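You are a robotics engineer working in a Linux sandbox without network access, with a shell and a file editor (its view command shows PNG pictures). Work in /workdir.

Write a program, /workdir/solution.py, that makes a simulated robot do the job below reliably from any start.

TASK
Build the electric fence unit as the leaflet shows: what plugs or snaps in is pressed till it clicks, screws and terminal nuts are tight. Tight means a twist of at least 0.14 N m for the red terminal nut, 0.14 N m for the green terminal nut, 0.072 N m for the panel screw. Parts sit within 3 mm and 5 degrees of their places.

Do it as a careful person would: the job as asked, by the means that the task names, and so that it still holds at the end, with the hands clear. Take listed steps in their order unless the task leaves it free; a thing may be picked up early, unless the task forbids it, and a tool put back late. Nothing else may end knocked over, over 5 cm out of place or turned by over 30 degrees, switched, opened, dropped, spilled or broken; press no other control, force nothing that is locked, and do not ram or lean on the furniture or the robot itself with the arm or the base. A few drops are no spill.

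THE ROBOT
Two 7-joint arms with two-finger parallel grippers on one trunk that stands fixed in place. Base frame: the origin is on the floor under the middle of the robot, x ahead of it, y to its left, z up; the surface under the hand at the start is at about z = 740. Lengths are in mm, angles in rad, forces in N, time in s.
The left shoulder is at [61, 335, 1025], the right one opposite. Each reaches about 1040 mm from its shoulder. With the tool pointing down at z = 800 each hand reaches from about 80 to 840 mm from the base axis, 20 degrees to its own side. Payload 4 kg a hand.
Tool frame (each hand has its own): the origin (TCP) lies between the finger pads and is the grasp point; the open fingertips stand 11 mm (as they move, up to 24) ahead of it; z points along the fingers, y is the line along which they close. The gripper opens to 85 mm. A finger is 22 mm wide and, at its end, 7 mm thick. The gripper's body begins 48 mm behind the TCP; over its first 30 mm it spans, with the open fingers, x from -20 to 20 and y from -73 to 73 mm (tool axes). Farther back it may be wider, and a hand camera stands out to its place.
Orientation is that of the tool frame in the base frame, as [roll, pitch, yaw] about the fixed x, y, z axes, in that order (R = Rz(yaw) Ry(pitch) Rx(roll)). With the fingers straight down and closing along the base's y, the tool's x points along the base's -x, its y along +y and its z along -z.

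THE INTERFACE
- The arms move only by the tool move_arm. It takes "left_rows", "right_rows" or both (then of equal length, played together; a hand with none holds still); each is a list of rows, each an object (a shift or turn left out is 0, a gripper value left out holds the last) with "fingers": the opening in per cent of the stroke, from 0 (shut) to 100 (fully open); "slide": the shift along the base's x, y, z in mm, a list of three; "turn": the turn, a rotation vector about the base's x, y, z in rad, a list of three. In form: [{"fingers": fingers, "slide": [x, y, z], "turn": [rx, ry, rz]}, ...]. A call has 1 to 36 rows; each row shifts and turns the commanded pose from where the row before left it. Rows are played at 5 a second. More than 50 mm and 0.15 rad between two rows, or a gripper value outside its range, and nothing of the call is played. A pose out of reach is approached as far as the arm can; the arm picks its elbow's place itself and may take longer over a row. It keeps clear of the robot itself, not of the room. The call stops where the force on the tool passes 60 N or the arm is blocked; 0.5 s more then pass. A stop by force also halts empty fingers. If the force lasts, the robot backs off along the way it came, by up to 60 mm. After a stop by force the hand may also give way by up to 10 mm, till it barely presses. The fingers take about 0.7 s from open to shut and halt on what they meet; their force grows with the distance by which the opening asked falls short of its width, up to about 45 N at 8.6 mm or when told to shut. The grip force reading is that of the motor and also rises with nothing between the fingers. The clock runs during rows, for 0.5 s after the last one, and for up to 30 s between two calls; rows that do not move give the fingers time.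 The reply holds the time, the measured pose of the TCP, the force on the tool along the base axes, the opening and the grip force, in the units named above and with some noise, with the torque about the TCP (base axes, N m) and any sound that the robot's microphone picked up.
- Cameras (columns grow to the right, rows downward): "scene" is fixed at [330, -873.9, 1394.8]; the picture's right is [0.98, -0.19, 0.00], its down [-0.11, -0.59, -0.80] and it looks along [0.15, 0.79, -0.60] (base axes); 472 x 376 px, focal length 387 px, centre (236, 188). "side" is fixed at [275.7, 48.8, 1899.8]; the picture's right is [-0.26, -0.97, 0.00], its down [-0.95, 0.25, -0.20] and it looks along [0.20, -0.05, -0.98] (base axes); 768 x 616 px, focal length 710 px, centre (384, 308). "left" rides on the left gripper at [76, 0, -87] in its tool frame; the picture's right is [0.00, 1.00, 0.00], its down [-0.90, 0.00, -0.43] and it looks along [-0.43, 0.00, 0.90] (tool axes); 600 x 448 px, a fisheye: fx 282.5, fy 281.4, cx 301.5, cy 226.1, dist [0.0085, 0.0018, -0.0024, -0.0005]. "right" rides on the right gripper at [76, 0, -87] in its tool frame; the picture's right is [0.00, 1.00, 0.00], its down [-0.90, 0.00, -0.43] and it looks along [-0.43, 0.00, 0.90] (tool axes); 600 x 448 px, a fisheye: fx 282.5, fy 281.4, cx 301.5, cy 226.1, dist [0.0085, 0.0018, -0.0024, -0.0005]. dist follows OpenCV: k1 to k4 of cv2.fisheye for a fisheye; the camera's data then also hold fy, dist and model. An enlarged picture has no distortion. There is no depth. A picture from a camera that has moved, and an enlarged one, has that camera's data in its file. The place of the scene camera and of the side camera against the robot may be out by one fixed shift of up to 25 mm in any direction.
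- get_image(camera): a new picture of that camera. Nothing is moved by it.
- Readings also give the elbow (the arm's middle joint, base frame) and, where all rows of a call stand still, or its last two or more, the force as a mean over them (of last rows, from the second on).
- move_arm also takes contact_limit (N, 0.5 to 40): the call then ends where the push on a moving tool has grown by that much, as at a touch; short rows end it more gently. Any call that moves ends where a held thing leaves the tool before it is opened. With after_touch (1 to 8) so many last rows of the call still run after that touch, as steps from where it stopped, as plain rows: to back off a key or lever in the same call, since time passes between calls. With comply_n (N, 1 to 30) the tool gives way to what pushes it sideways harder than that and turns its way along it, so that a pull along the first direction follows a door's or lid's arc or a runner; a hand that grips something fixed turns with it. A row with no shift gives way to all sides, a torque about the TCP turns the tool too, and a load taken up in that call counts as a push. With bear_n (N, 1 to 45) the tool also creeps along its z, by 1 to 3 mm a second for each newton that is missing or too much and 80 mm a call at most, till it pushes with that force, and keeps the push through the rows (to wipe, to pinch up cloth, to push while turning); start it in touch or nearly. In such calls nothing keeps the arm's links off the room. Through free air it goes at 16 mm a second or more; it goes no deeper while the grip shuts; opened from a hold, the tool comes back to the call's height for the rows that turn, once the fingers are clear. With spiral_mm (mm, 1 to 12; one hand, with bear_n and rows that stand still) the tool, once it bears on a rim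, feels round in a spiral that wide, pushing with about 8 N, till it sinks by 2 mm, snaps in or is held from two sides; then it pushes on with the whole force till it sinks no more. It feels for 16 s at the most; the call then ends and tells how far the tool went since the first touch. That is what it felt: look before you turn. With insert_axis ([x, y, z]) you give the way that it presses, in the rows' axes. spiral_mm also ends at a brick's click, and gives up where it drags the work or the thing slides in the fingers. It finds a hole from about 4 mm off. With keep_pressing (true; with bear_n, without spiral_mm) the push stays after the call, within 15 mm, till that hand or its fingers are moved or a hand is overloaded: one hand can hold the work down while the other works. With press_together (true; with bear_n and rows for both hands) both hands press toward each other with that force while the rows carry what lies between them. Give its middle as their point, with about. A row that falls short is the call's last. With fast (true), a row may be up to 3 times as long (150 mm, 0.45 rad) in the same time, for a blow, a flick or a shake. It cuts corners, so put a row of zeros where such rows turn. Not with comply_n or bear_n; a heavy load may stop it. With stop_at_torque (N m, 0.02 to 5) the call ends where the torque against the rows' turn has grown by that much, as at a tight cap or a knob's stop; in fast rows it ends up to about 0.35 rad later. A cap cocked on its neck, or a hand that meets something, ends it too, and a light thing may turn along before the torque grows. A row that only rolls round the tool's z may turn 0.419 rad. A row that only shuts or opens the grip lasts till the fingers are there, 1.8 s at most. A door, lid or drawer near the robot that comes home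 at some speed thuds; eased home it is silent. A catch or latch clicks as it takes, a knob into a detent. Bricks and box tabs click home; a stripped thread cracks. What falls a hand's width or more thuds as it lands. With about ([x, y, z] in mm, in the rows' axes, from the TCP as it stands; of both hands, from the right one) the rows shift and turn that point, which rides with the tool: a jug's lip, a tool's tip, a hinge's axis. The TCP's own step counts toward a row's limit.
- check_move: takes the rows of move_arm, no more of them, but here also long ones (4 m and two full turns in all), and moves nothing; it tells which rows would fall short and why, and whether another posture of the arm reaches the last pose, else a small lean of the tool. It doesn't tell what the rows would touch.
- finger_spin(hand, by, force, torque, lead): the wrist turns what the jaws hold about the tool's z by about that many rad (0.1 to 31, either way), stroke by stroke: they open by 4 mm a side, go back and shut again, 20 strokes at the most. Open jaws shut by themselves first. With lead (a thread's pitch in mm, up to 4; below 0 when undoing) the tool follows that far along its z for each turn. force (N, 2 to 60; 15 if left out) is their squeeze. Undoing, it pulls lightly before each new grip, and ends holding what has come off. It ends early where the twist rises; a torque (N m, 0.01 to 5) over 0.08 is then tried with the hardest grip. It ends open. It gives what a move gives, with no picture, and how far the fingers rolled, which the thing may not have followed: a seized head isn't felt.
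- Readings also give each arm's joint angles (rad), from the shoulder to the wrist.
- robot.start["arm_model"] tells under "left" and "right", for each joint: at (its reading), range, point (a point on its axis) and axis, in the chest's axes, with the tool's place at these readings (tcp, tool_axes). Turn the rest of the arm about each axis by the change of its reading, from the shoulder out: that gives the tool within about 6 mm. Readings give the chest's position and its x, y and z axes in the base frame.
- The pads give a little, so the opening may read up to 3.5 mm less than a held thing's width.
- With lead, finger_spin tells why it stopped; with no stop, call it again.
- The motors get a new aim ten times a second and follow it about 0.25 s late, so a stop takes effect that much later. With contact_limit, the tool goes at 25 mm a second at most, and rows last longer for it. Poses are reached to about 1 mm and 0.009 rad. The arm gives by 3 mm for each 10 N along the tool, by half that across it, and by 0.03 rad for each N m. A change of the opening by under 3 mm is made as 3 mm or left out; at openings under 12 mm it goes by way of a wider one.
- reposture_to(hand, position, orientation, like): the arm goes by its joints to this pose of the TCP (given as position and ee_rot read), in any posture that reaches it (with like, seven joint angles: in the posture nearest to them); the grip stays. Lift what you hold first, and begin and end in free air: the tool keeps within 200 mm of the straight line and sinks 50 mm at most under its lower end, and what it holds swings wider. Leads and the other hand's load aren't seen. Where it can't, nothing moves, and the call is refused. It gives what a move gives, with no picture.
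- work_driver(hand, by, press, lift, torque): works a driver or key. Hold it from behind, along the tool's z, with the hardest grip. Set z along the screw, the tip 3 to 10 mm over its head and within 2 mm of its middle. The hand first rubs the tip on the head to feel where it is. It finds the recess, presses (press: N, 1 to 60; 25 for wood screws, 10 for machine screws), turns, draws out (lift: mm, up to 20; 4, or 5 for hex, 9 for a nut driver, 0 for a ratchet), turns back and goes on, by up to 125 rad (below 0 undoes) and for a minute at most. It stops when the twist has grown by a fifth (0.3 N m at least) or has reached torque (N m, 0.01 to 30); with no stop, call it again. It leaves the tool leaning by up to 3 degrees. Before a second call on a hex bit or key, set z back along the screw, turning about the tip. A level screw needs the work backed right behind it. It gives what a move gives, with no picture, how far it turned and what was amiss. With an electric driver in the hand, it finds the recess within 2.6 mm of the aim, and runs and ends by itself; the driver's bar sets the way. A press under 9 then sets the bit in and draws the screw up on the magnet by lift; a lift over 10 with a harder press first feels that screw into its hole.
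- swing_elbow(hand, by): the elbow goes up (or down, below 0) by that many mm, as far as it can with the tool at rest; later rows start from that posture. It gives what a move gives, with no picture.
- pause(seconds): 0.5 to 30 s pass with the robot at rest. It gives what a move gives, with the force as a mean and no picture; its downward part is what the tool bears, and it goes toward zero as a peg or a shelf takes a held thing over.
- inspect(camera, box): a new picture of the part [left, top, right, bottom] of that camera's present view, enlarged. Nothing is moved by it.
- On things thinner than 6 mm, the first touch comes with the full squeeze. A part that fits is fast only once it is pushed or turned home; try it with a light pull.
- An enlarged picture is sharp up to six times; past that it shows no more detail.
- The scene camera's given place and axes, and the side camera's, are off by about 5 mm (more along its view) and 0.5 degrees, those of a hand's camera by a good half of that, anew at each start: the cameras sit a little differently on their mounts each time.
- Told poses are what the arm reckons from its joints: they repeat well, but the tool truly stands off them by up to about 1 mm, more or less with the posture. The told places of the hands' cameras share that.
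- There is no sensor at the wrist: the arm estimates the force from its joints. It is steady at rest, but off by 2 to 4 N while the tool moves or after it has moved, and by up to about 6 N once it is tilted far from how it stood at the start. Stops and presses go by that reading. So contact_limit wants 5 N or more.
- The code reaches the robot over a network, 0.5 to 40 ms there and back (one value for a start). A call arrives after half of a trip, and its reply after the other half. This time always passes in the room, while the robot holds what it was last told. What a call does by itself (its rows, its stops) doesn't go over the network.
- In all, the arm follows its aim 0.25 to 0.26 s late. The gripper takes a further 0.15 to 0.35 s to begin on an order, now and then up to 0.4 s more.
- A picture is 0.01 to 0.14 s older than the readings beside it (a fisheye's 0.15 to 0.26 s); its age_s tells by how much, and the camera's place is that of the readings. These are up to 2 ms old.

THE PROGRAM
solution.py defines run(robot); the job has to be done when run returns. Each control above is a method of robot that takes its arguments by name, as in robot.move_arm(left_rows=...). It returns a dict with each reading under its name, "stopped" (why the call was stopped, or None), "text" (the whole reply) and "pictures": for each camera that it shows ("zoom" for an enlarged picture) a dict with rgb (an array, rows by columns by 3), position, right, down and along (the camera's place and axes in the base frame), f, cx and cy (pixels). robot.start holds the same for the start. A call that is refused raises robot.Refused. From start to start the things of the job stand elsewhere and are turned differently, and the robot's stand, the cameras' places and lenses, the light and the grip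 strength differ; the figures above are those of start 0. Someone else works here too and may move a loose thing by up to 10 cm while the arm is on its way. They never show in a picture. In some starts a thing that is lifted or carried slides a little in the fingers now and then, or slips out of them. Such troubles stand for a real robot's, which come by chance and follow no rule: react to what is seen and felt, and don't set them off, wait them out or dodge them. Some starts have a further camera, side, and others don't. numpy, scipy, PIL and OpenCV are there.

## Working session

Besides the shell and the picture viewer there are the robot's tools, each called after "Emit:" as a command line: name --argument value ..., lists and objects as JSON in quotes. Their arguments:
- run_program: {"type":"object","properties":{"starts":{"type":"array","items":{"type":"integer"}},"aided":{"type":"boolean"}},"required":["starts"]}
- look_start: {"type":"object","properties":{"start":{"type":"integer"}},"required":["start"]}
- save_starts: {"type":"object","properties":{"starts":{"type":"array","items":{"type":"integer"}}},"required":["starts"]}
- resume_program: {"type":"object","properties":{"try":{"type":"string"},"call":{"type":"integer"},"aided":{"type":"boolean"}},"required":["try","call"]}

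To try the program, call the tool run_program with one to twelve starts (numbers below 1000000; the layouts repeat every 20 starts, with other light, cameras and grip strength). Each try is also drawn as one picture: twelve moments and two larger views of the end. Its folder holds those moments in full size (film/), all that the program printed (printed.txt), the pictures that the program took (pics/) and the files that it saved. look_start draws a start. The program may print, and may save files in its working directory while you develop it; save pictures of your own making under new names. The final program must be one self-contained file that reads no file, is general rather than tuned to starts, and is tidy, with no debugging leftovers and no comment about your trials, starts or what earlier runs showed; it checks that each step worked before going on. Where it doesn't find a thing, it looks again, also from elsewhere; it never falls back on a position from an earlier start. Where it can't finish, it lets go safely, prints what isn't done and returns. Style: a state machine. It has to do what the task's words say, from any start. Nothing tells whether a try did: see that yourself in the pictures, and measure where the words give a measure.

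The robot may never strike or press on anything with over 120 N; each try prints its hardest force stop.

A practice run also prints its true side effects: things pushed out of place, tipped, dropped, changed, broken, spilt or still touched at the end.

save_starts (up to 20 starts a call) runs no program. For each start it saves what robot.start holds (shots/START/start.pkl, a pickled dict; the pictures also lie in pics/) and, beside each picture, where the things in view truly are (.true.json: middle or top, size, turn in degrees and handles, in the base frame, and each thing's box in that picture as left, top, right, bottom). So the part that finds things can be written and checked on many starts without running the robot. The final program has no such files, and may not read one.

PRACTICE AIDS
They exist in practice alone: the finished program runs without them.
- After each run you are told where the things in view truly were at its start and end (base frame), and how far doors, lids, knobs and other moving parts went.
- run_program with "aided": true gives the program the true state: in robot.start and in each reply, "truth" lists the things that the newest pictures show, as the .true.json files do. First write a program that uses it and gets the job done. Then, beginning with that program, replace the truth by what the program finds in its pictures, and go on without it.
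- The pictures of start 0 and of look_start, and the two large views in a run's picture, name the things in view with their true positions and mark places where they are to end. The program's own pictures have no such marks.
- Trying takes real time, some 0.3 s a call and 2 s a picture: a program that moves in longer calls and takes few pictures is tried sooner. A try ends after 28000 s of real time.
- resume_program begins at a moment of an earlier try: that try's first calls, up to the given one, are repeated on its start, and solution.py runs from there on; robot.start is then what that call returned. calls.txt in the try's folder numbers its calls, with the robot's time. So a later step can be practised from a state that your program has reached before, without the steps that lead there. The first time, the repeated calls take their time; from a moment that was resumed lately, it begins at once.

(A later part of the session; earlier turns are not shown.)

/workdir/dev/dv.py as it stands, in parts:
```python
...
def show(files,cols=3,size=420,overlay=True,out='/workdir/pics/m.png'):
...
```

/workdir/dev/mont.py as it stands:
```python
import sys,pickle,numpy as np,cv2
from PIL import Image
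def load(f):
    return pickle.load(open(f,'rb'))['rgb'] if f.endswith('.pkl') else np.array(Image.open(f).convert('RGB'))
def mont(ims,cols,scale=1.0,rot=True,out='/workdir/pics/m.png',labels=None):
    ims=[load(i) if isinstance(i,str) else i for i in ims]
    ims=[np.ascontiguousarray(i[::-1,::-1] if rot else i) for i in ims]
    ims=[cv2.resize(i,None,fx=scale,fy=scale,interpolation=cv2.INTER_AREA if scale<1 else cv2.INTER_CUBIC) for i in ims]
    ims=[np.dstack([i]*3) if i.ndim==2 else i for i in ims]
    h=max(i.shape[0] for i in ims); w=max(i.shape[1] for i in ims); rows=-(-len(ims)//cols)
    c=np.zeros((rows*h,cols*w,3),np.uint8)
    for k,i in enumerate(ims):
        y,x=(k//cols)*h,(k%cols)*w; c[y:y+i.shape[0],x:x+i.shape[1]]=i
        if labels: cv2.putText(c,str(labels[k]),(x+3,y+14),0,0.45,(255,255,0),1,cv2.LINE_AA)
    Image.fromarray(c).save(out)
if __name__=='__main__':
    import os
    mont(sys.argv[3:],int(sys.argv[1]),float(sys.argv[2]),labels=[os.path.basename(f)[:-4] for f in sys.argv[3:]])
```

Emit:
run_program --starts '[66,74,71,72,77,78,81,82,69,68]'

```text
start 66: the program ran to its end; ended at 528 s after 428 calls; force stops 0; side effects: none; picture: runs/028_start66/film.png
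truly, at the start (base frame, mm): battery pack middle [521.0, 240.0, 767.0], turned 165.0 degrees; pulse capacitor middle [803.0, -305.0, 764.0], turned -141.0 degrees; pulse transformer middle [617.0, -272.0, 766.0], turned -90.0 degrees; round siren middle [574.0, -428.0, 758.0], turned -51.0 degrees; control board middle [551.0, 363.0, 756.0], turned -72.0 degrees; fence unit panel middle [725.0, 337.0, 766.0], turned -88.0 degrees; plug-in relay middle [730.0, -303.0, 754.0], turned -178.0 degrees; red fuse middle [515.0, -175.0, 759.0], turned -90.0 degrees; yellow fuse middle [515.0, -215.0, 759.0], turned -90.0 degrees; panel screw middle [818.0, -372.0, 748.0], turned -32.0 degrees; rocker switch middle [643.0, -122.0, 752.0], turned 26.0 degrees; rocker switch middle [860.0, -3.0, 752.0], turned 92.0 degrees; rocker switch middle [745.0, -399.0, 752.0], turned -175.0 degrees; rocker switch middle [828.0, -104.0, 752.0], turned -46.0 degrees; voltage display middle [548.0, -349.0, 750.0], turned 0.0 degrees; pulse lamp middle [673.0, -186.0, 752.0], turned 9.0 degrees
truly, at the end (base frame, mm): battery pack middle [731.0, 118.0, 777.0], turned 90.0 degrees; pulse capacitor middle [729.0, 46.0, 774.0], turned -90.0 degrees; pulse transformer middle [730.0, -22.0, 776.0], turned -90.0 degrees; round siren middle [574.0, -428.0, 758.0], turned -51.0 degrees; control board middle [644.0, 80.0, 784.0], turned -90.0 degrees; fence unit panel middle [725.0, 337.0, 766.0], turned -88.0 degrees; plug-in relay middle [730.0, -303.0, 754.0], turned -178.0 degrees; red fuse middle [515.0, -175.0, 759.0], turned -90.0 degrees; yellow fuse middle [515.0, -215.0, 759.0], turned -90.0 degrees; panel screw middle [818.0, -372.0, 748.0], turned -32.0 degrees; panel screw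 middle [722.0, -118.0, 748.0], turned -114.0 degrees; rocker switch middle [643.0, -122.0, 752.0], turned 26.0 degrees; rocker switch middle [860.0, -3.0, 752.0], turned 92.0 degrees; rocker switch middle [745.0, -399.0, 752.0], turned -175.0 degrees; rocker switch middle [828.0, -104.0, 752.0], turned -46.0 degrees; voltage display middle [548.0, -349.0, 750.0], turned 0.0 degrees
approach: the board is no longer where it was
No board is to be seen.
Not fitted: board, siren, relay, red fuse, yellow fuse, panel, screw, screw, red rocker, black rocker, black rocker, black rocker, knob, lamp, display, red nut, green nut.

start 74: the program ran to its end; ended at 897 s after 629 calls; force stops 0; side effects: none; picture: runs/028_start74/film.png
truly, at the start (base frame, mm): battery pack middle [510.0, 243.0, 767.0], turned 30.0 degrees; pulse capacitor middle [777.0, -243.0, 764.0], turned -168.0 degrees; pulse transformer middle [891.0, -525.0, 766.0], turned -25.0 degrees; round siren middle [616.0, -238.0, 758.0], turned 8.0 degrees; control board middle [510.0, 382.0, 756.0], turned -115.0 degrees; fence unit panel middle [773.0, 359.0, 766.0], turned -161.0 degrees; plug-in relay middle [617.0, -458.0, 754.0], turned -153.0 degrees; red fuse middle [515.0, -275.0, 759.0], turned -90.0 degrees; yellow fuse middle [515.0, -315.0, 759.0], turned -90.0 degrees; panel screw middle [740.0, -378.0, 748.0], turned -10.0 degrees; panel screw middle [667.0, -396.0, 748.0], turned -142.0 degrees; rocker switch middle [713.0, -324.0, 752.0], turned -8.0 degrees; rocker switch middle [627.0, -301.0, 752.0], turned 112.0 degrees; rocker switch middle [906.0, -331.0, 752.0], turned 155.0 degrees; rocker switch middle [537.0, -182.0, 752.0], turned 142.0 degrees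; voltage display middle [681.0, -265.0, 750.0], turned 94.0 degrees
truly, at the end (base frame, mm): battery pack middle [730.0, 19.0, 777.0], turned -90.0 degrees; pulse capacitor middle [730.0, -55.0, 774.0], turned -89.0 degrees; pulse transformer middle [731.0, -121.0, 776.0], turned 91.0 degrees; round siren middle [649.0, -118.0, 768.0], turned -24.0 degrees; control board middle [651.0, -13.0, 784.0], turned -90.0 degrees; fence unit panel middle [773.0, 359.0, 766.0], turned -161.0 degrees; plug-in relay middle [651.0, 21.0, 786.0], turned -90.0 degrees; red fuse middle [650.0, -28.0, 787.0], turned -92.0 degrees; yellow fuse middle [515.0, -315.0, 759.0], turned -90.0 degrees; panel screw middle [740.0, -378.0, 748.0], turned -10.0 degrees; panel screw middle [667.0, -396.0, 748.0], turned -142.0 degrees; rocker switch middle [713.0, -324.0, 752.0], turned -8.0 degrees; rocker switch middle [627.0, -301.0, 752.0], turned 112.0 degrees; rocker switch middle [906.0, -331.0, 752.0], turned 155.0 degrees; rocker switch middle [537.0, -182.0, 752.0], turned 142.0 degrees; voltage display middle [681.0, -265.0, 750.0], turned 94.0 degrees
carry: the right hand was stopped: stopped in row 3 (right hand): the arm was blocked; the commanded pose is now the measured one
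carry: the right hand was stopped: stopped in row 3 (right hand): the arm was blocked; the commanded pose is now the measured one
put_back: the right hand was stopped: stopped in row 3 (right hand): the arm was blocked; the commanded pose is now the measured one
prepare: no hand can take the red fuse to its seat
prepare: no hand can take the red fuse to its seat
No red fuse is to be seen.
Not fitted: red fuse, yellow fuse, panel, screw, screw, red rocker, black rocker, black rocker, black rocker, knob, lamp, display, red nut, green nut.

start 71: the program ran to its end; ended at 2186 s after 797 calls; force stops 0; side effects: none; picture: runs/028_start71/film.png
truly, at the start (base frame, mm): battery pack middle [492.0, 207.0, 767.0], turned -12.0 degrees; pulse capacitor middle [673.0, -251.0, 764.0], turned 109.0 degrees; pulse transformer middle [838.0, -407.0, 766.0], turned 158.0 degrees; round siren middle [733.0, -456.0, 758.0], turned -179.0 degrees; control board middle [395.0, 319.0, 756.0], turned 94.0 degrees; fence unit panel middle [717.0, 338.0, 766.0], turned -114.0 degrees; plug-in relay middle [543.0, -318.0, 754.0], turned -71.0 degrees; red fuse middle [415.0, -275.0, 759.0], turned -90.0 degrees; yellow fuse middle [415.0, -315.0, 759.0], turned -90.0 degrees; panel screw middle [466.0, -366.0, 748.0], turned 41.0 degrees; rocker switch middle [469.0, -490.0, 752.0], turned -66.0 degrees; rocker switch middle [658.0, -403.0, 752.0], turned -9.0 degrees; rocker switch middle [607.0, -297.0, 752.0], turned 72.0 degrees; rocker switch middle [523.0, -421.0, 752.0], turned 67.0 degrees; voltage display middle [467.0, -43.0, 750.0], turned 75.0 degrees; pulse lamp middle [392.0, -454.0, 752.0], turned 150.0 degrees
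truly, at the end (base frame, mm): battery pack middle [630.0, 18.0, 777.0], turned -90.0 degrees; pulse capacitor middle [630.0, -55.0, 774.0], turned -90.0 degrees; pulse transformer middle [630.0, -122.0, 776.0], turned -90.0 degrees; round siren middle [551.0, -118.0, 768.0], turned -179.0 degrees; control board middle [550.0, -15.0, 784.0], turned -90.0 degrees; fence unit panel middle [590.0, -49.0, 834.0], turned -90.0 degrees; plug-in relay middle [550.0, 19.0, 786.0], turned 90.0 degrees; red fuse middle [550.0, -37.0, 782.0], turned -90.0 degrees; yellow fuse middle [549.0, -58.0, 782.0], turned -90.0 degrees; panel screw middle [590.0, -157.0, 823.0], turned -117.0 degrees; rocker switch middle [538.0, 43.0, 826.0], turned 90.0 degrees; rocker switch middle [538.0, -47.0, 826.0], turned 90.0 degrees; rocker switch middle [538.0, 13.0, 826.0], turned 90.0 degrees; rocker switch middle [538.0, -17.0, 826.0], turned 90.0 degrees; voltage display middle [643.0, 12.0, 825.0], turned 90.0 degrees; pulse lamp middle [538.0, -143.0, 829.0], turned 178.0 degrees
carry: the right hand was stopped: stopped in row 1 (right hand): the held thing left the tool; the commanded pose is now the measured one
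approach: the screw is no longer where it was
The fence unit is built.

start 72: the program ran to its end; ended at 1084 s after 742 calls; force stops 0; side effects: none; picture: runs/028_start72/film.png
truly, at the start (base frame, mm): battery pack middle [465.0, 353.0, 767.0], turned 151.0 degrees; pulse capacitor middle [592.0, -94.0, 764.0], turned -141.0 degrees; pulse transformer middle [694.0, -214.0, 766.0], turned -83.0 degrees; round siren middle [542.0, -314.0, 758.0], turned -120.0 degrees; control board middle [452.0, 508.0, 756.0], turned -73.0 degrees; fence unit panel middle [666.0, 395.0, 766.0], turned -99.0 degrees; plug-in relay middle [556.0, -239.0, 754.0], turned 131.0 degrees; red fuse middle [465.0, -125.0, 759.0], turned -90.0 degrees; yellow fuse middle [465.0, -165.0, 759.0], turned -90.0 degrees; panel screw middle [634.0, -334.0, 748.0], turned 37.0 degrees; rocker switch middle [880.0, -230.0, 752.0], turned -55.0 degrees; rocker switch middle [413.0, 156.0, 752.0], turned 135.0 degrees; rocker switch middle [518.0, -67.0, 752.0], turned 173.0 degrees; rocker switch middle [613.0, -160.0, 752.0], turned 11.0 degrees; voltage display middle [766.0, -97.0, 750.0], turned 146.0 degrees; pulse lamp middle [570.0, -375.0, 752.0], turned -16.0 degrees
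truly, at the end (base frame, mm): battery pack middle [680.0, 168.0, 777.0], turned 90.0 degrees; pulse capacitor middle [680.0, 96.0, 774.0], turned 90.0 degrees; pulse transformer middle [680.0, 28.0, 776.0], turned -90.0 degrees; round siren middle [600.0, 32.0, 768.0], turned -136.0 degrees; control board middle [600.0, 115.0, 778.0], turned -95.0 degrees; fence unit panel middle [666.0, 395.0, 766.0], turned -99.0 degrees; plug-in relay middle [602.0, 148.0, 781.0], turned -95.0 degrees; red fuse middle [570.0, 98.0, 753.0], turned 178.0 degrees; yellow fuse middle [465.0, -165.0, 759.0], turned -90.0 degrees; panel screw middle [634.0, -334.0, 748.0], turned 37.0 degrees; panel screw middle [685.0, -86.0, 748.0], turned -160.0 degrees; rocker switch middle [880.0, -230.0, 752.0], turned -55.0 degrees; rocker switch middle [413.0, 156.0, 752.0], turned 135.0 degrees; rocker switch middle [518.0, -67.0, 752.0], turned 173.0 degrees; rocker switch middle [613.0, -160.0, 752.0], turned 11.0 degrees; voltage display middle [766.0, -97.0, 750.0], turned 146.0 degrees
sight: the relay is no longer where it was
take: the fingers shut to 9.2 mm on the red fuse
No red fuse is to be seen.
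Not fitted: red fuse, yellow fuse, panel, screw, screw, red rocker, black rocker, black rocker, black rocker, knob, lamp, display, red nut, green nut.

start 77: the program ran to its end; ended at 2566 s after 1336 calls; force stops 0; side effects: fe key2 on the floor; sat power old was pushed out of place; picture: runs/028_start77/film.png
truly, at the start (base frame, mm): battery pack middle [530.0, 268.0, 767.0], turned -66.0 degrees; pulse capacitor middle [738.0, -96.0, 764.0], turned -82.0 degrees; pulse transformer middle [626.0, -103.0, 766.0], turned 81.0 degrees; round siren middle [874.0, -377.0, 758.0], turned -162.0 degrees; control board middle [582.0, 477.0, 756.0], turned 16.0 degrees; fence unit panel middle [797.0, 488.0, 766.0], turned -100.0 degrees; plug-in relay middle [573.0, -372.0, 754.0], turned 62.0 degrees; red fuse middle [515.0, -125.0, 759.0], turned -90.0 degrees; yellow fuse middle [515.0, -165.0, 759.0], turned -90.0 degrees; rocker switch middle [735.0, -208.0, 752.0], turned 68.0 degrees; rocker switch middle [582.0, -162.0, 752.0], turned -135.0 degrees; rocker switch middle [560.0, -45.0, 752.0], turned 151.0 degrees; rocker switch middle [830.0, -77.0, 752.0], turned 180.0 degrees; voltage display middle [492.0, -358.0, 750.0], turned 135.0 degrees; pulse lamp middle [484.0, -25.0, 752.0], turned -125.0 degrees; rate knob middle [687.0, -303.0, 748.0], turned 68.0 degrees
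truly, at the end (base frame, mm): battery pack middle [731.0, 168.0, 777.0], turned -90.0 degrees; pulse capacitor middle [730.0, 95.0, 774.0], turned -90.0 degrees; pulse transformer middle [731.0, 28.0, 776.0], turned 90.0 degrees; round siren middle [650.0, 32.0, 768.0], turned -161.0 degrees; control board middle [651.0, 135.0, 784.0], turned -90.0 degrees; fence unit panel middle [691.0, 100.0, 834.0], turned -90.0 degrees; plug-in relay middle [651.0, 169.0, 786.0], turned 90.0 degrees; red fuse middle [651.0, 113.0, 782.0], turned -90.0 degrees; yellow fuse middle [651.0, 92.0, 782.0], turned -90.0 degrees; panel screw middle [690.0, -8.0, 823.0], turned -115.0 degrees; rocker switch middle [639.0, 192.0, 826.0], turned 90.0 degrees; rocker switch middle [639.0, 132.0, 826.0], turned 90.0 degrees; rocker switch middle [-86.0, -755.0, 12.0], turned -151.0 degrees; rocker switch middle [639.0, 162.0, 826.0], turned 90.0 degrees; voltage display middle [492.0, -358.0, 750.0], turned 135.0 degrees; pulse lamp middle [484.0, -25.0, 752.0], turned -125.0 degrees
take: the left hand was stopped: stopped in row 3 (left hand): the held thing left the tool; the commanded pose is now the measured one
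tighten: the fingers do not reach the panel beside the screw
tighten: the screw is not yet tight
carry: the left hand was stopped: stopped in row 10 (left hand): the held thing left the tool; the commanded pose is now the measured one
carry: the right hand was stopped: stopped in row 6 (right hand): the held thing left the tool; the commanded pose is now the measured one
sight: the black rocker is no longer where it was
insert: the black rocker does not go into its seat
carry: the left hand was stopped: stopped in row 18 (left hand): the held thing left the tool; the commanded pose is now the measured one
take: the fingers shut to 22.3 mm on the black rocker
take: the fingers shut to 22.1 mm on the black rocker
take: the fingers shut to 22.1 mm on the black rocker
take: the fingers shut to 22.1 mm on the black rocker
No black rocker is to be seen.
Not fitted: black rocker, knob, lamp, display, red nut, green nut.

start 78: the program ran to its end; ended at 2177 s after 706 calls; force stops 0; side effects: none; picture: runs/028_start78/film.png
truly, at the start (base frame, mm): battery pack middle [502.0, 323.0, 767.0], turned -92.0 degrees; pulse capacitor middle [709.0, -108.0, 764.0], turned -50.0 degrees; pulse transformer middle [646.0, -187.0, 766.0], turned 22.0 degrees; round siren middle [793.0, -331.0, 758.0], turned -20.0 degrees; control board middle [454.0, 524.0, 756.0], turned -35.0 degrees; fence unit panel middle [635.0, 479.0, 766.0], turned -92.0 degrees; plug-in relay middle [596.0, 285.0, 754.0], turned 14.0 degrees; red fuse middle [415.0, -125.0, 759.0], turned -90.0 degrees; yellow fuse middle [415.0, -165.0, 759.0], turned -90.0 degrees; panel screw middle [741.0, -222.0, 748.0], turned 7.0 degrees; panel screw middle [474.0, 37.0, 748.0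], turned -123.0 degrees; rocker switch middle [507.0, -102.0, 752.0], turned 157.0 degrees; rocker switch middle [558.0, -290.0, 752.0], turned -66.0 degrees; rocker switch middle [372.0, -99.0, 752.0], turned -37.0 degrees; rocker switch middle [662.0, -264.0, 752.0], turned 153.0 degrees; voltage display middle [582.0, -163.0, 750.0], turned 97.0 degrees
truly, at the end (base frame, mm): battery pack middle [631.0, 167.0, 777.0], turned 89.0 degrees; pulse capacitor middle [630.0, 94.0, 774.0], turned 90.0 degrees; pulse transformer middle [629.0, 28.0, 776.0], turned 90.0 degrees; round siren middle [550.0, 31.0, 768.0], turned -30.0 degrees; control board middle [551.0, 135.0, 784.0], turned -90.0 degrees; fence unit panel middle [590.0, 100.0, 834.0], turned -90.0 degrees; red fuse middle [551.0, 113.0, 783.0], turned -90.0 degrees; yellow fuse middle [551.0, 92.0, 782.0], turned -90.0 degrees; panel screw middle [590.0, -8.0, 823.0], turned -22.0 degrees; panel screw middle [590.0, 208.0, 823.0], turned -166.0 degrees; rocker switch middle [538.0, 192.0, 826.0], turned 89.0 degrees; rocker switch middle [538.0, 102.0, 826.0], turned 90.0 degrees; rocker switch middle [538.0, 162.0, 826.0], turned -90.0 degrees; rocker switch middle [538.0, 132.0, 826.0], turned -91.0 degrees; voltage display middle [642.0, 162.0, 826.0], turned 90.0 degrees; pulse lamp middle [538.0, 6.0, 829.0], turned -24.0 degrees
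The fence unit is built.

start 81: the program ran to its end; ended at 1483 s after 439 calls; force stops 0; side effects: none; picture: runs/028_start81/film.png
truly, at the start (base frame, mm): battery pack middle [499.0, 264.0, 767.0], turned -82.0 degrees; pulse capacitor middle [833.0, -180.0, 764.0], turned 172.0 degrees; pulse transformer middle [460.0, -341.0, 766.0], turned -73.0 degrees; round siren middle [740.0, -75.0, 758.0], turned 100.0 degrees; control board middle [506.0, 382.0, 756.0], turned 42.0 degrees; fence unit panel middle [726.0, 414.0, 766.0], turned 1.0 degrees; plug-in relay middle [656.0, -257.0, 754.0], turned 134.0 degrees; red fuse middle [465.0, -125.0, 759.0], turned -90.0 degrees; yellow fuse middle [465.0, -165.0, 759.0], turned -90.0 degrees; panel screw middle [504.0, -27.0, 748.0], turned 10.0 degrees; panel screw middle [544.0, -72.0, 748.0], turned -37.0 degrees; rocker switch middle [524.0, -153.0, 752.0], turned 140.0 degrees; rocker switch middle [428.0, 38.0, 752.0], turned -4.0 degrees; rocker switch middle [722.0, -167.0, 752.0], turned -62.0 degrees; rocker switch middle [612.0, -112.0, 752.0], turned 41.0 degrees; voltage display middle [727.0, -265.0, 750.0], turned -126.0 degrees
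truly, at the end (base frame, mm): battery pack middle [679.0, 167.0, 777.0], turned -90.0 degrees; pulse capacitor middle [680.0, 95.0, 774.0], turned -90.0 degrees; pulse transformer middle [679.0, 28.0, 776.0], turned -90.0 degrees; round siren middle [599.0, 32.0, 768.0], turned 33.0 degrees; control board middle [599.0, 134.0, 784.0], turned -90.0 degrees; fence unit panel middle [638.0, 99.0, 834.0], turned -90.0 degrees; plug-in relay middle [599.0, 168.0, 786.0], turned -91.0 degrees; red fuse middle [599.0, 112.0, 782.0], turned -90.0 degrees; yellow fuse middle [599.0, 91.0, 782.0], turned -90.0 degrees; panel screw middle [639.0, 208.0, 823.0], turned -19.0 degrees; panel screw middle [639.0, -8.0, 823.0], turned -67.0 degrees; rocker switch middle [524.0, -153.0, 752.0], turned 140.0 degrees; rocker switch middle [428.0, 38.0, 752.0], turned -4.0 degrees; rocker switch middle [722.0, -167.0, 752.0], turned -62.0 degrees; rocker switch middle [612.0, -112.0, 752.0], turned 41.0 degrees; voltage display middle [727.0, -265.0, 750.0], turned -126.0 degrees
tighten: the right hand was stopped: out of reach
recover: the right hand was stopped: out of reach
recover: the right hand was stopped: out of reach
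recover: the right hand was stopped: out of reach
recover: the right hand was stopped: out of reach
recover: the right hand was stopped: out of reach
recover: the right hand was stopped: out of reach
recover: the right hand was stopped: out of reach
Not fitted: screw, red rocker, black rocker, black rocker, black rocker, knob, lamp, display, red nut, green nut.

start 82: the program ran to its end; ended at 528 s after 420 calls; force stops 0; side effects: none; picture: runs/028_start82/film.png
truly, at the start (base frame, mm): battery pack middle [499.0, 293.0, 767.0], turned -150.0 degrees; pulse capacitor middle [665.0, -239.0, 764.0], turned 100.0 degrees; pulse transformer middle [814.0, -214.0, 766.0], turned 129.0 degrees; round siren middle [831.0, -420.0, 758.0], turned -8.0 degrees; control board middle [476.0, 464.0, 756.0], turned -13.0 degrees; fence unit panel middle [655.0, 333.0, 766.0], turned -89.0 degrees; plug-in relay middle [823.0, -120.0, 754.0], turned -84.0 degrees; red fuse middle [465.0, -175.0, 759.0], turned -90.0 degrees; yellow fuse middle [465.0, -215.0, 759.0], turned -90.0 degrees; panel screw middle [530.0, 134.0, 748.0], turned -140.0 degrees; panel screw middle [424.0, -48.0, 748.0], turned -15.0 degrees; rocker switch middle [472.0, -352.0, 752.0], turned -117.0 degrees; rocker switch middle [527.0, -194.0, 752.0], turned 76.0 degrees; rocker switch middle [562.0, -153.0, 752.0], turned 121.0 degrees; rocker switch middle [602.0, -233.0, 752.0], turned -10.0 degrees; voltage display middle [617.0, -372.0, 750.0], turned 73.0 degrees
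truly, at the end (base frame, mm): battery pack middle [680.0, 118.0, 777.0], turned 90.0 degrees; pulse capacitor middle [680.0, 45.0, 774.0], turned -90.0 degrees; pulse transformer middle [680.0, -22.0, 776.0], turned 90.0 degrees; round siren middle [831.0, -420.0, 758.0], turned -8.0 degrees; control board middle [607.0, 77.0, 780.0], turned -92.0 degrees; fence unit panel middle [655.0, 333.0, 766.0], turned -89.0 degrees; plug-in relay middle [823.0, -120.0, 754.0], turned -84.0 degrees; red fuse middle [465.0, -175.0, 759.0], turned -90.0 degrees; yellow fuse middle [465.0, -215.0, 759.0], turned -90.0 degrees; rocker switch middle [472.0, -352.0, 752.0], turned -117.0 degrees; rocker switch middle [527.0, -194.0, 752.0], turned 76.0 degrees; rocker switch middle [562.0, -153.0, 752.0], turned 121.0 degrees; rocker switch middle [602.0, -233.0, 752.0], turned -10.0 degrees; voltage display middle [617.0, -372.0, 750.0], turned 73.0 degrees; pulse lamp middle [461.0, -409.0, 752.0], turned 123.0 degrees; rate knob middle [566.0, -359.0, 748.0], turned -175.0 degrees
verify: the board is not seen in its seat
No board is to be seen.
Not fitted: board, siren, relay, red fuse, yellow fuse, panel, screw, screw, red rocker, black rocker, black rocker, black rocker, knob, lamp, display, red nut, green nut.

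start 69: the program ran to its end; ended at 2380 s after 821 calls; force stops 0; side effects: none; picture: runs/028_start69/film.png
truly, at the start (base frame, mm): battery pack middle [501.0, 314.0, 767.0], turned -114.0 degrees; pulse capacitor middle [693.0, -151.0, 764.0], turned 66.0 degrees; pulse transformer middle [744.0, -244.0, 766.0], turned -69.0 degrees; round siren middle [845.0, -342.0, 758.0], turned -67.0 degrees; control board middle [490.0, 470.0, 756.0], turned -165.0 degrees; fence unit panel middle [680.0, 402.0, 766.0], turned -85.0 degrees; plug-in relay middle [566.0, -306.0, 754.0], turned 105.0 degrees; red fuse middle [465.0, -125.0, 759.0], turned -90.0 degrees; yellow fuse middle [465.0, -165.0, 759.0], turned -90.0 degrees; panel screw middle [413.0, -197.0, 748.0], turned -135.0 degrees; rocker switch middle [571.0, -73.0, 752.0], turned -6.0 degrees; rocker switch middle [517.0, 179.0, 752.0], turned -117.0 degrees; rocker switch middle [509.0, -36.0, 752.0], turned 62.0 degrees; rocker switch middle [617.0, -360.0, 752.0], turned -14.0 degrees; voltage display middle [538.0, -437.0, 750.0], turned -136.0 degrees; pulse lamp middle [868.0, -141.0, 752.0], turned 21.0 degrees
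truly, at the end (base frame, mm): battery pack middle [680.0, 167.0, 777.0], turned 90.0 degrees; pulse capacitor middle [680.0, 95.0, 774.0], turned 90.0 degrees; pulse transformer middle [680.0, 28.0, 776.0], turned 90.0 degrees; round siren middle [599.0, 32.0, 768.0], turned -86.0 degrees; control board middle [601.0, 134.0, 784.0], turned -90.0 degrees; fence unit panel middle [640.0, 99.0, 834.0], turned -90.0 degrees; plug-in relay middle [601.0, 168.0, 787.0], turned -91.0 degrees; yellow fuse middle [601.0, 91.0, 782.0], turned -90.0 degrees; panel screw middle [639.0, -8.0, 823.0], turned -150.0 degrees; panel screw middle [640.0, 208.0, 823.0], turned -175.0 degrees; rocker switch middle [588.0, 191.0, 826.0], turned 90.0 degrees; rocker switch middle [588.0, 161.0, 826.0], turned -90.0 degrees; rocker switch middle [588.0, 131.0, 826.0], turned 90.0 degrees; rocker switch middle [588.0, 101.0, 826.0], turned 90.0 degrees; voltage display middle [692.0, 161.0, 826.0], turned 90.0 degrees; pulse lamp middle [588.0, 5.0, 829.0], turned 5.0 degrees
tighten: the screw is not yet tight
The fence unit is built.

start 68: the program ran to its end; ended at 875 s after 606 calls; force stops 0; side effects: none; picture: runs/028_start68/film.png
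truly, at the start (base frame, mm): battery pack middle [502.0, 320.0, 767.0], turned -7.0 degrees; pulse capacitor middle [546.0, -334.0, 764.0], turned 179.0 degrees; pulse transformer middle [661.0, -205.0, 766.0], turned -150.0 degrees; round siren middle [784.0, -280.0, 758.0], turned 40.0 degrees; control board middle [514.0, 499.0, 756.0], turned -46.0 degrees; fence unit panel middle [701.0, 379.0, 766.0], turned 102.0 degrees; plug-in relay middle [793.0, -135.0, 754.0], turned 137.0 degrees; red fuse middle [515.0, -125.0, 759.0], turned -90.0 degrees; yellow fuse middle [515.0, -165.0, 759.0], turned -90.0 degrees; panel screw middle [630.0, -314.0, 748.0], turned -129.0 degrees; rocker switch middle [886.0, -365.0, 752.0], turned 158.0 degrees; rocker switch middle [593.0, -283.0, 752.0], turned -47.0 degrees; rocker switch middle [643.0, -81.0, 752.0], turned -96.0 degrees; rocker switch middle [683.0, -126.0, 752.0], turned 167.0 degrees; voltage display middle [589.0, -79.0, 750.0], turned -83.0 degrees; pulse lamp middle [651.0, -278.0, 752.0], turned -178.0 degrees
truly, at the end (base frame, mm): battery pack middle [730.0, 168.0, 777.0], turned -91.0 degrees; pulse capacitor middle [731.0, 96.0, 774.0], turned 90.0 degrees; pulse transformer middle [731.0, 28.0, 776.0], turned -90.0 degrees; round siren middle [651.0, 32.0, 768.0], turned 28.0 degrees; control board middle [650.0, 135.0, 784.0], turned -90.0 degrees; fence unit panel middle [701.0, 379.0, 766.0], turned 102.0 degrees; plug-in relay middle [793.0, -135.0, 754.0], turned 137.0 degrees; red fuse middle [515.0, -125.0, 759.0], turned -90.0 degrees; yellow fuse middle [515.0, -165.0, 759.0], turned -90.0 degrees; panel screw middle [630.0, -314.0, 748.0], turned -129.0 degrees; panel screw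 middle [791.0, -60.0, 748.0], turned -46.0 degrees; rocker switch middle [886.0, -365.0, 752.0], turned 158.0 degrees; rocker switch middle [593.0, -283.0, 752.0], turned -47.0 degrees; rocker switch middle [643.0, -81.0, 752.0], turned -96.0 degrees; rocker switch middle [683.0, -126.0, 752.0], turned 167.0 degrees; voltage display middle [589.0, -79.0, 750.0], turned -83.0 degrees
carry: the left hand was stopped: stopped in row 3 (left hand): the held thing left the tool; the commanded pose is now the measured one
insert: the siren has left the fingers
sight: the siren is no longer where it was
sight: the siren is no longer where it was
sight: the siren is no longer where it was
sight: the siren is no longer where it was
sight: the siren is no longer where it was
sight: the siren is no longer where it was
sight: the siren is no longer where it was
Not fitted: siren, relay, red fuse, yellow fuse, panel, screw, screw, red rocker, black rocker, black rocker, black rocker, knob, lamp, display, red nut, green nut.
```

```bash
cd /workdir
L() { grep -v "^      ~" runs/028_start$1/log.txt; }; echo ---66; L 66 | sed -n '/== choose board/,$p' | cut -c1-190 | head -48; echo ---82; L 82 | sed -n '/== choose board/,$p' | cut -c1-190 | head -34
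```

```text
---66
247 == choose board [real 658 cpu 54 MB 503]
247 == sight board
251   sight [-0.03 -0.12 -0.66] -0.1 lean 0 0.67
251 == prepare board
251   holds 120 92 70
251   plan left direct cost 0.7 grasp 0.0 28 lean [0.01 0.11 0.  ] [ 0. -0.  0.]
251 == approach board
255   hover [0.69 0.31 0.1 ] 0.1 0.57
262 == take board
265 == carry board
269 == align board
270   in hand [-0.12  0.1   0.06] raw 0.1 [ 0.07  0.12 -0.21] 0.84 0.84
270   parent [-0.05 -2.68 -0.36] 0.02 0.94
274 == insert board
279   touch 6.2 False
291   pressed 2.5 -0.7 0 [-5.67 -1.93 -0.71]
291 == release board
294 == secure board
294 == verify board
296   parent [ 0.11  3.69 -0.19] 0.03 0.98
296   verify board [-5.95 -5.42 -0.12] [0.08 0.15 0.43] 0.88
300   parent [-0.53  0.09  0.29] -0.04 0.86
300   verify board [-5.67 -5.54 -0.73] [0.02 0.13 0.43] 0.88
304   parent [ 0.32 -0.43 -0.26] 0.07 0.96
304   verify board [-5.97 -5.29 -0.35] [0.11 0.24 0.41] 0.84
304 == prepare board
304   holds 50 92 42
304   plan left direct cost 2.6 grasp 0.0 28 lean [0.09 0.25 0.  ] [0. 0. 0.]
304 == approach board
306   hover [ 0.35  0.08 -0.14] -0.0 0.13
306 SETBACK the board is no longer where it was
306 == recover board
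309 == search board
316 == survey board
356 == choose board [real 880 cpu 73 MB 503]
356 == survey board
407 == choose board [real 1002 cpu 87 MB 503]
407 == survey board
460 == choose board [real 1132 cpu 102 MB 503]
460 == survey board
513 == choose board [real 1277 cpu 117 MB 503]
513 == stop board
---82
252 == choose board [real 647 cpu 54 MB 508]
252 == sight board
256   sight [0.25 0.36 0.43] -0.1 lean 0 0.65
256 == prepare board
256   holds 120 116 70
256   plan left direct cost 0.4 grasp 0.0 28 lean [0.06 0.04 0.  ] [0. 0. 0.]
256 == approach board
258   hover [-0.37 -0.14 -0.48] 0.1 0.55
266 == take board
268 == carry board
273 == align board
274   in hand [ 0.26 -0.3  -0.77] raw -1.0 [ 0.1   0.1  -0.05] 0.85 0.85
274   parent [ 0.25 -2.38 -0.41] 0.15 0.85
276 == insert board
280   touch 5.7 False
292   pressed 2.5 -2.8 0 [ 2.72 -2.01 -2.76]
292 == release board
295 == secure board
295 == verify board
297   parent [-0.3   4.35 -0.41] 0.24 0.81
297   verify board [ 6.27 -1.26 -1.22] [-0.07  0.81 -0.05] 0.29
301   parent [0.03 0.16 0.15] 0.17 0.84
301   verify board [ 6.38 -5.99  1.29] [ 0.05  0.12 -2.25] 0.28
305   parent [ 0.06 -0.54 -0.19] 0.23 0.81
305   verify board [ 4.5  5.4 -0.3] [0.14 0.08 1.6 ] 0.27
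305 SETBACK the board is not seen in its seat
305 == recover board
307 == search board
314 == survey board
353 == choose board [real 843 cpu 72 MB 508]
353 == survey board
405 == choose board [real 963 cpu 85 MB 508]
405 == survey board
458 == choose board [real 1102 cpu 101 MB 508]
```

```bash
cd /workdir && ls runs/028_start66 | grep -E "board" | head -14 | tr '\n' ' '; echo; ls runs/028_start82 | grep -E "board" | head -14| tr '\n' ' '; echo; for s in 66 74 71 72 77 78 81 82 69 68; do echo -n "$s: "; grep -v "^      ~" runs/028_start$s/log.txt | sed -n '/== choose relay/q;p' | grep -E "parent|== (align|verify)" | sed -E 's/^[0-9]+ +//; s/== (.)[a-z]+ (...).*/\1\2/; s/parent \[ *([-0-9.]+) +([-0-9.]+) +[-0-9.]+ *\] ([-0-9.]+) .*/(\1,\2)/' | tr '\n' ' '; echo; done; sed -n 126,270p src/s30_view.py
```

```text
v071_sight_board.vw v072_hover_board.vw v073_held_board.vw v074_parent_board.vw v075_parent_board.vw v076_parent_board.vw v077_parent_board.vw v078_verify_board.vw v079_parent_board.vw v080_parent_board.vw v081_verify_board.vw v082_parent_board.vw v083_parent_board.vw v084_verify_board.vw 
v071_sight_board.vw v072_hover_board.vw v073_held_board.vw v074_parent_board.vw v075_parent_board.vw v076_parent_board.vw v077_parent_board.vw v078_verify_board.vw v079_parent_board.vw v080_parent_board.vw v081_verify_board.vw v082_parent_board.vw v083_parent_board.vw v084_verify_board.vw 
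66: atra (0.06,-1.21) vtra (-0.56,0.68) acap (0.46,0.) vcap (0.57,-0.12) abat (-0.57,0.03) vbat (0.1,-0.21) aboa (-0.05,-2.68) vboa (0.11,3.69) (-0.53,0.09) (0.32,-0.43) 
74: atra (-1.01,0.9) vtra (0.04,-0.45) acap (-0.09,0.09) vcap (0.22,-0.01) abat (0.89,-1.04) vbat (-0.06,0.39) aboa aboa (0.22,-0.11) vboa (-0.51,0.27) asir (-0.8,0.15) vsir (-0.02,0.02) 
71: atra (0.2,0.11) vtra (-0.36,0.01) acap (0.11,-0.3) vcap (0.57,0.4) abat (-0.55,-0.65) vbat (-0.06,-0.16) aboa (0.04,0.46) vboa (0.48,0.27) asir (0.02,-0.32) vsir (-0.23,-0.03) 
72: atra (-1.01,-0.91) vtra (0.12,0.37) acap (0.93,0.4) vcap (-0.24,0.12) abat (0.25,-0.66) vbat (-0.22,0.13) aboa (0.21,-3.14) vboa (-0.19,4.14) (0.,0.27) (-0.11,-0.22) asir (-0.53,-0.75) vsir (-0.17,-0.22) 
77: atra (-0.22,-0.59) vtra (-0.07,0.04) acap (-0.16,-0.1) vcap (0.48,0.81) abat (0.37,-0.82) vbat (-0.16,0.31) aboa (-0.13,0.56) vboa (-0.38,0.35) asir (1.37,-1.64) vsir (-0.6,0.36) 
78: atra (-0.03,0.74) vtra (0.19,0.13) acap (-0.45,-0.21) vcap (0.15,0.11) abat (-0.,-1.04) vbat (-0.02,0.12) aboa (-0.02,-0.15) vboa (-0.25,0.28) asir (0.87,0.57) vsir (-0.26,-0.09) 
81: atra (-0.74,0.32) vtra (-0.31,0.74) acap (-0.42,-0.9) vcap (0.19,-0.27) abat (1.32,-0.52) vbat (0.01,-0.08) aboa (-0.25,0.52) vboa (-0.16,0.22) asir (-0.32,-0.38) vsir (-0.1,-0.51) 
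82: atra (-0.74,-0.6) vtra (-0.34,-0.07) acap (0.46,0.69) vcap (-0.24,-0.15) abat (1.25,-1.06) vbat (-0.36,-0.49) aboa (0.25,-2.38) vboa (-0.3,4.35) (0.03,0.16) (0.06,-0.54) 
69: atra (0.43,-0.32) vtra (1.44,-0.58) acap (-1.25,0.33) vcap (-0.07,-0.12) abat (-0.55,0.05) vbat (-0.35,0.13) aboa (-0.02,0.43) vboa (-0.13,0.26) asir (0.87,-1.44) vsir (-0.27,-0.09) 
68: atra (0.3,-0.07) vtra (-0.08,0.58) acap acap acap acap (-0.06,-0.43) vcap (-0.,-0.) abat (-0.24,-0.07) vbat (0.2,-0.37) aboa (-0.24,0.11) vboa (0.65,1.28) asir (-0.09,-1.04) 

    def behind(self, blockers):
        """This view with more things in its way."""
        other = copy.copy(self)
        other.blockers = self.blockers + list(blockers)
        return other

    def mask(self, *colours):
        """Which pixels have one of these colours."""
        return self.image.colours & sum(COLOUR_BITS[colour] for colour in colours) > 0

    def index(self, uv):
        column, row = np.moveaxis(np.clip(np.round(uv), 0, self.lens.size - 1).astype(int), -1, 0)
        return row, column

    def has_colour(self, colour, uv):
        return self.image.colours[self.index(uv)] & COLOUR_BITS[colour] > 0

    def contrast(self, uv, normals, blur):
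        """How strongly the colour changes across lines with these normals, as the height of a step."""
        gx, gy = (sample(g, uv) for g in self.image.slopes(blur))
        across = gx * normals[..., :1] + gy * normals[..., 1:]
        along = gy * normals[..., :1] - gx * normals[..., 1:]
        return 2.5 * blur * np.maximum(np.linalg.norm(across, axis=-1) - np.linalg.norm(along, axis=-1), 0)


def sample(image, uv):
    """Bilinear samples of an image at an array of pixel places of any shape."""
    flat = np.asarray(uv, np.float32).reshape(-1, 2)
    grid = np.zeros((len(flat) // 512 + 1, 512, 2), np.float32)
    grid.reshape(-1, 2)[:len(flat)] = flat
    got = cv2.remap(image, grid, None, cv2.INTER_LINEAR, borderMode=cv2.BORDER_REPLICATE)
    return got.reshape(-1, *image.shape[2:])[:len(flat)].reshape(*uv.shape[:-1], *image.shape[2:])


class Outline:
    """The edge points of a model that a view should show, and where it does show them."""

    def __init__(self, view, model, T, pixels=5.0, margin=1.0):
        self.view = view
        self.scale = view.mm_per_pixel(carry(T, model.middle))
        points, ways, trust = model.seen_edges(carry(inverse(T), view.eye), pixels * self.scale)
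        free = view.open_to(carry(T, points), margin)
        self.points, ways, self.trust = points[free], ways[free], trust[free]
        self.uv = view.project(carry(T, self.points))
        tangent = unit(view.project(carry(T, self.points + 0.1 * ways)) - self.uv)
        self.normals = np.stack([-tangent[:, 1], tangent[:, 0]], 1)
        self.expected = len(self.points)

    def snap(self, reach):
        """Moves each point to the best edge within `reach` pixels; drops those that have none."""
        steps = np.arange(-reach - 1, reach + 1.01, 0.5)
        places = self.uv[:, None] + steps[:, None] * self.normals[:, None]
        c = self.view.contrast(places, self.normals[:, None], 1.0)
        left, mid, right = c[:, :-2], c[:, 1:-1], c[:, 2:]
        worth = np.where((mid >= left) & (mid > right) & (mid > 5), np.sqrt(np.minimum(mid, 60)), 0)
        worth = worth * np.exp(-0.5 * (steps[1:-1] / (0.7 * reach)) ** 2)
        rows, best = np.arange(len(c)), worth.argmax(1)
        left, mid, right = left[rows, best], mid[rows, best], right[rows, best]
        offset = steps[best + 1] + 0.25 * (left - right) / np.minimum(left - 2 * mid + right, -1e-6)
        keep = worth[rows, best] > 0
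        self.uv = (self.uv + offset[:, None] * self.normals)[keep]
        self.points, self.normals = self.points[keep], self.normals[keep]
        self.weights = np.minimum(mid[keep] / 25, 1)
        return self

    def misses(self, T, camera=None):
        """Distances in pixels from the model's edges at pose T to the edges found."""
        camera = self.view.camera if camera is None else camera
        uv = self.view.lens.project(carry(inverse(camera) @ T, self.points))
        return ((uv - self.uv) * self.normals).sum(1)


def robust_fit(misses, weights, x, spread, scale, rounds=4):
    """Least squares that ignores outliers; x has a prior of mean 0 and the given spread."""
    spread = np.maximum(np.asarray(spread, float), 1e-6)
    for _ in range(rounds):
        r = misses(x)
        J = np.stack([(misses(x + 1e-4 * e) - r) / 1e-4 for e in np.eye(len(x))], 1)
        w = weights / (1 + (r / scale) ** 2) ** 2 / EDGE_NOISE ** 2
        information = J.T @ (w[:, None] * J) + np.diag(spread ** -2)
        x = x - np.linalg.solve(information, J.T @ (w * r) + x / spread ** 2)
    return x


def moved(T, centre, axes, shift, turn):
    """T, turned about a centre and shifted, both in the given axes (columns)."""
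    return shifted(turned_about(T, centre, axes @ turn), axes @ shift)


def search_pose(views, model, T, span, axes=LEVEL, beam=10):
    """The pose that lays most of the model's edges on the views' edges. `span` is how far from T it
    may lie along the three axes, and how far it may be turned about the third."""
    outlines = [o for o in (Outline(v, model, T) for v in views) if o.expected]
    if not outlines:
        return T
    centre = carry(T, model.middle)
    radius = np.linalg.norm(model.high - model.low) / 2
    span = np.array(span, float) * (1, 1, 1, radius)
    pixel = min(o.scale for o in outlines)
    step = max(span.max() / 4, pixel)
    moves = np.array(list(itertools.product(*(np.arange(-n, n + 1) for n in np.round(span / step))))) * step
    nearby = np.array(list(itertools.product(*((-1, 0, 1) if s else (0,) for s in span))))
    while True:
        cos, sin = np.cos(moves[:, 3:] / radius), np.sin(moves[:, 3:] / radius)
        scores = []
        for o in outlines:
            blur = 2.0 ** max(round(math.log2(0.6 * step / o.scale)), 0)
            some = slice(None, None, int(max(blur / 2, o.expected / 250, 1)))
            x, y, z = ((carry(T, o.points[some]) - centre) @ axes).T
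            points = moves[:, None, :3] + np.stack([cos * x - sin * y, sin * x + cos * y, z + 0 * cos], -1)
            contrast = o.view.contrast(o.view.project(centre + points @ axes.T), o.normals[some], blur)
            scores.append(np.average(contrast / (contrast + 15), 1, o.trust[some]))
        best = moves[np.argsort(-np.average(scores, 0, [o.expected for o in outlines]))[:beam]]
        if step <= 1.2 * pixel:
            return moved(T, centre, axes, best[0, :3], UP * best[0, 3] / radius)
        step /= 2
        moves = np.unique((best[:, None] + step * nearby).reshape(-1, 4).round(6), axis=0)


def fit_pose(views, model, T, spread, reach_mm=1.5, axes=LEVEL):
    """Moves a model to the edges in the views. `spread` is how far it may shift along the axes and turn
    about them. Gives the pose, and the share of the model's visible edges that is found there."""
    x, centre = np.zeros(6), carry(T, model.middle)

    def at(x):
        return moved(T, centre, axes, x[:3], x[3:])

    scales = np.array([v.mm_per_pixel(centre) for v in views])
    reach_mm = max(reach_mm, 3 * scales.min())
    while True:
        reaches = np.maximum(reach_mm / scales, 2)
        outlines = [Outline(v, model, at(x)).snap(round(reach)) for v, reach in zip(views, reaches)]
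        weights, counts = np.concatenate([o.weights for o in outlines]), [len(o.weights) for o in outlines]
        if len(weights) < 8:
            return T, 0.0

        def misses(x):
            return np.concatenate([o.misses(at(x)) for o in outlines])

        x = robust_fit(misses, weights, x, spread, np.repeat(reaches / 2, counts), 3)
        if reaches.max() <= 2:
            near = np.abs(misses(x)) < np.repeat(np.maximum(1.2, 0.3 / scales), counts)
            return at(x), near.sum() / sum(o.expected for o in outlines)
        reach_mm *= 0.6
```

```bash
cd /workdir/dev && python3 - <<'E'
from dv import *
show(['028_start66/v074*','028_start82/v074*','028_start66/v078*','028_start66/v087*'],2,620)
E
ls ../runs/028_start66 | sed -n '/v08[5-9]/p' | tr '\n' ' '
```

```text
v085_hover_board.vw v086_search_board.vw v087_search_board.vw v088_search_board.vw v089_search_board.vw 
```

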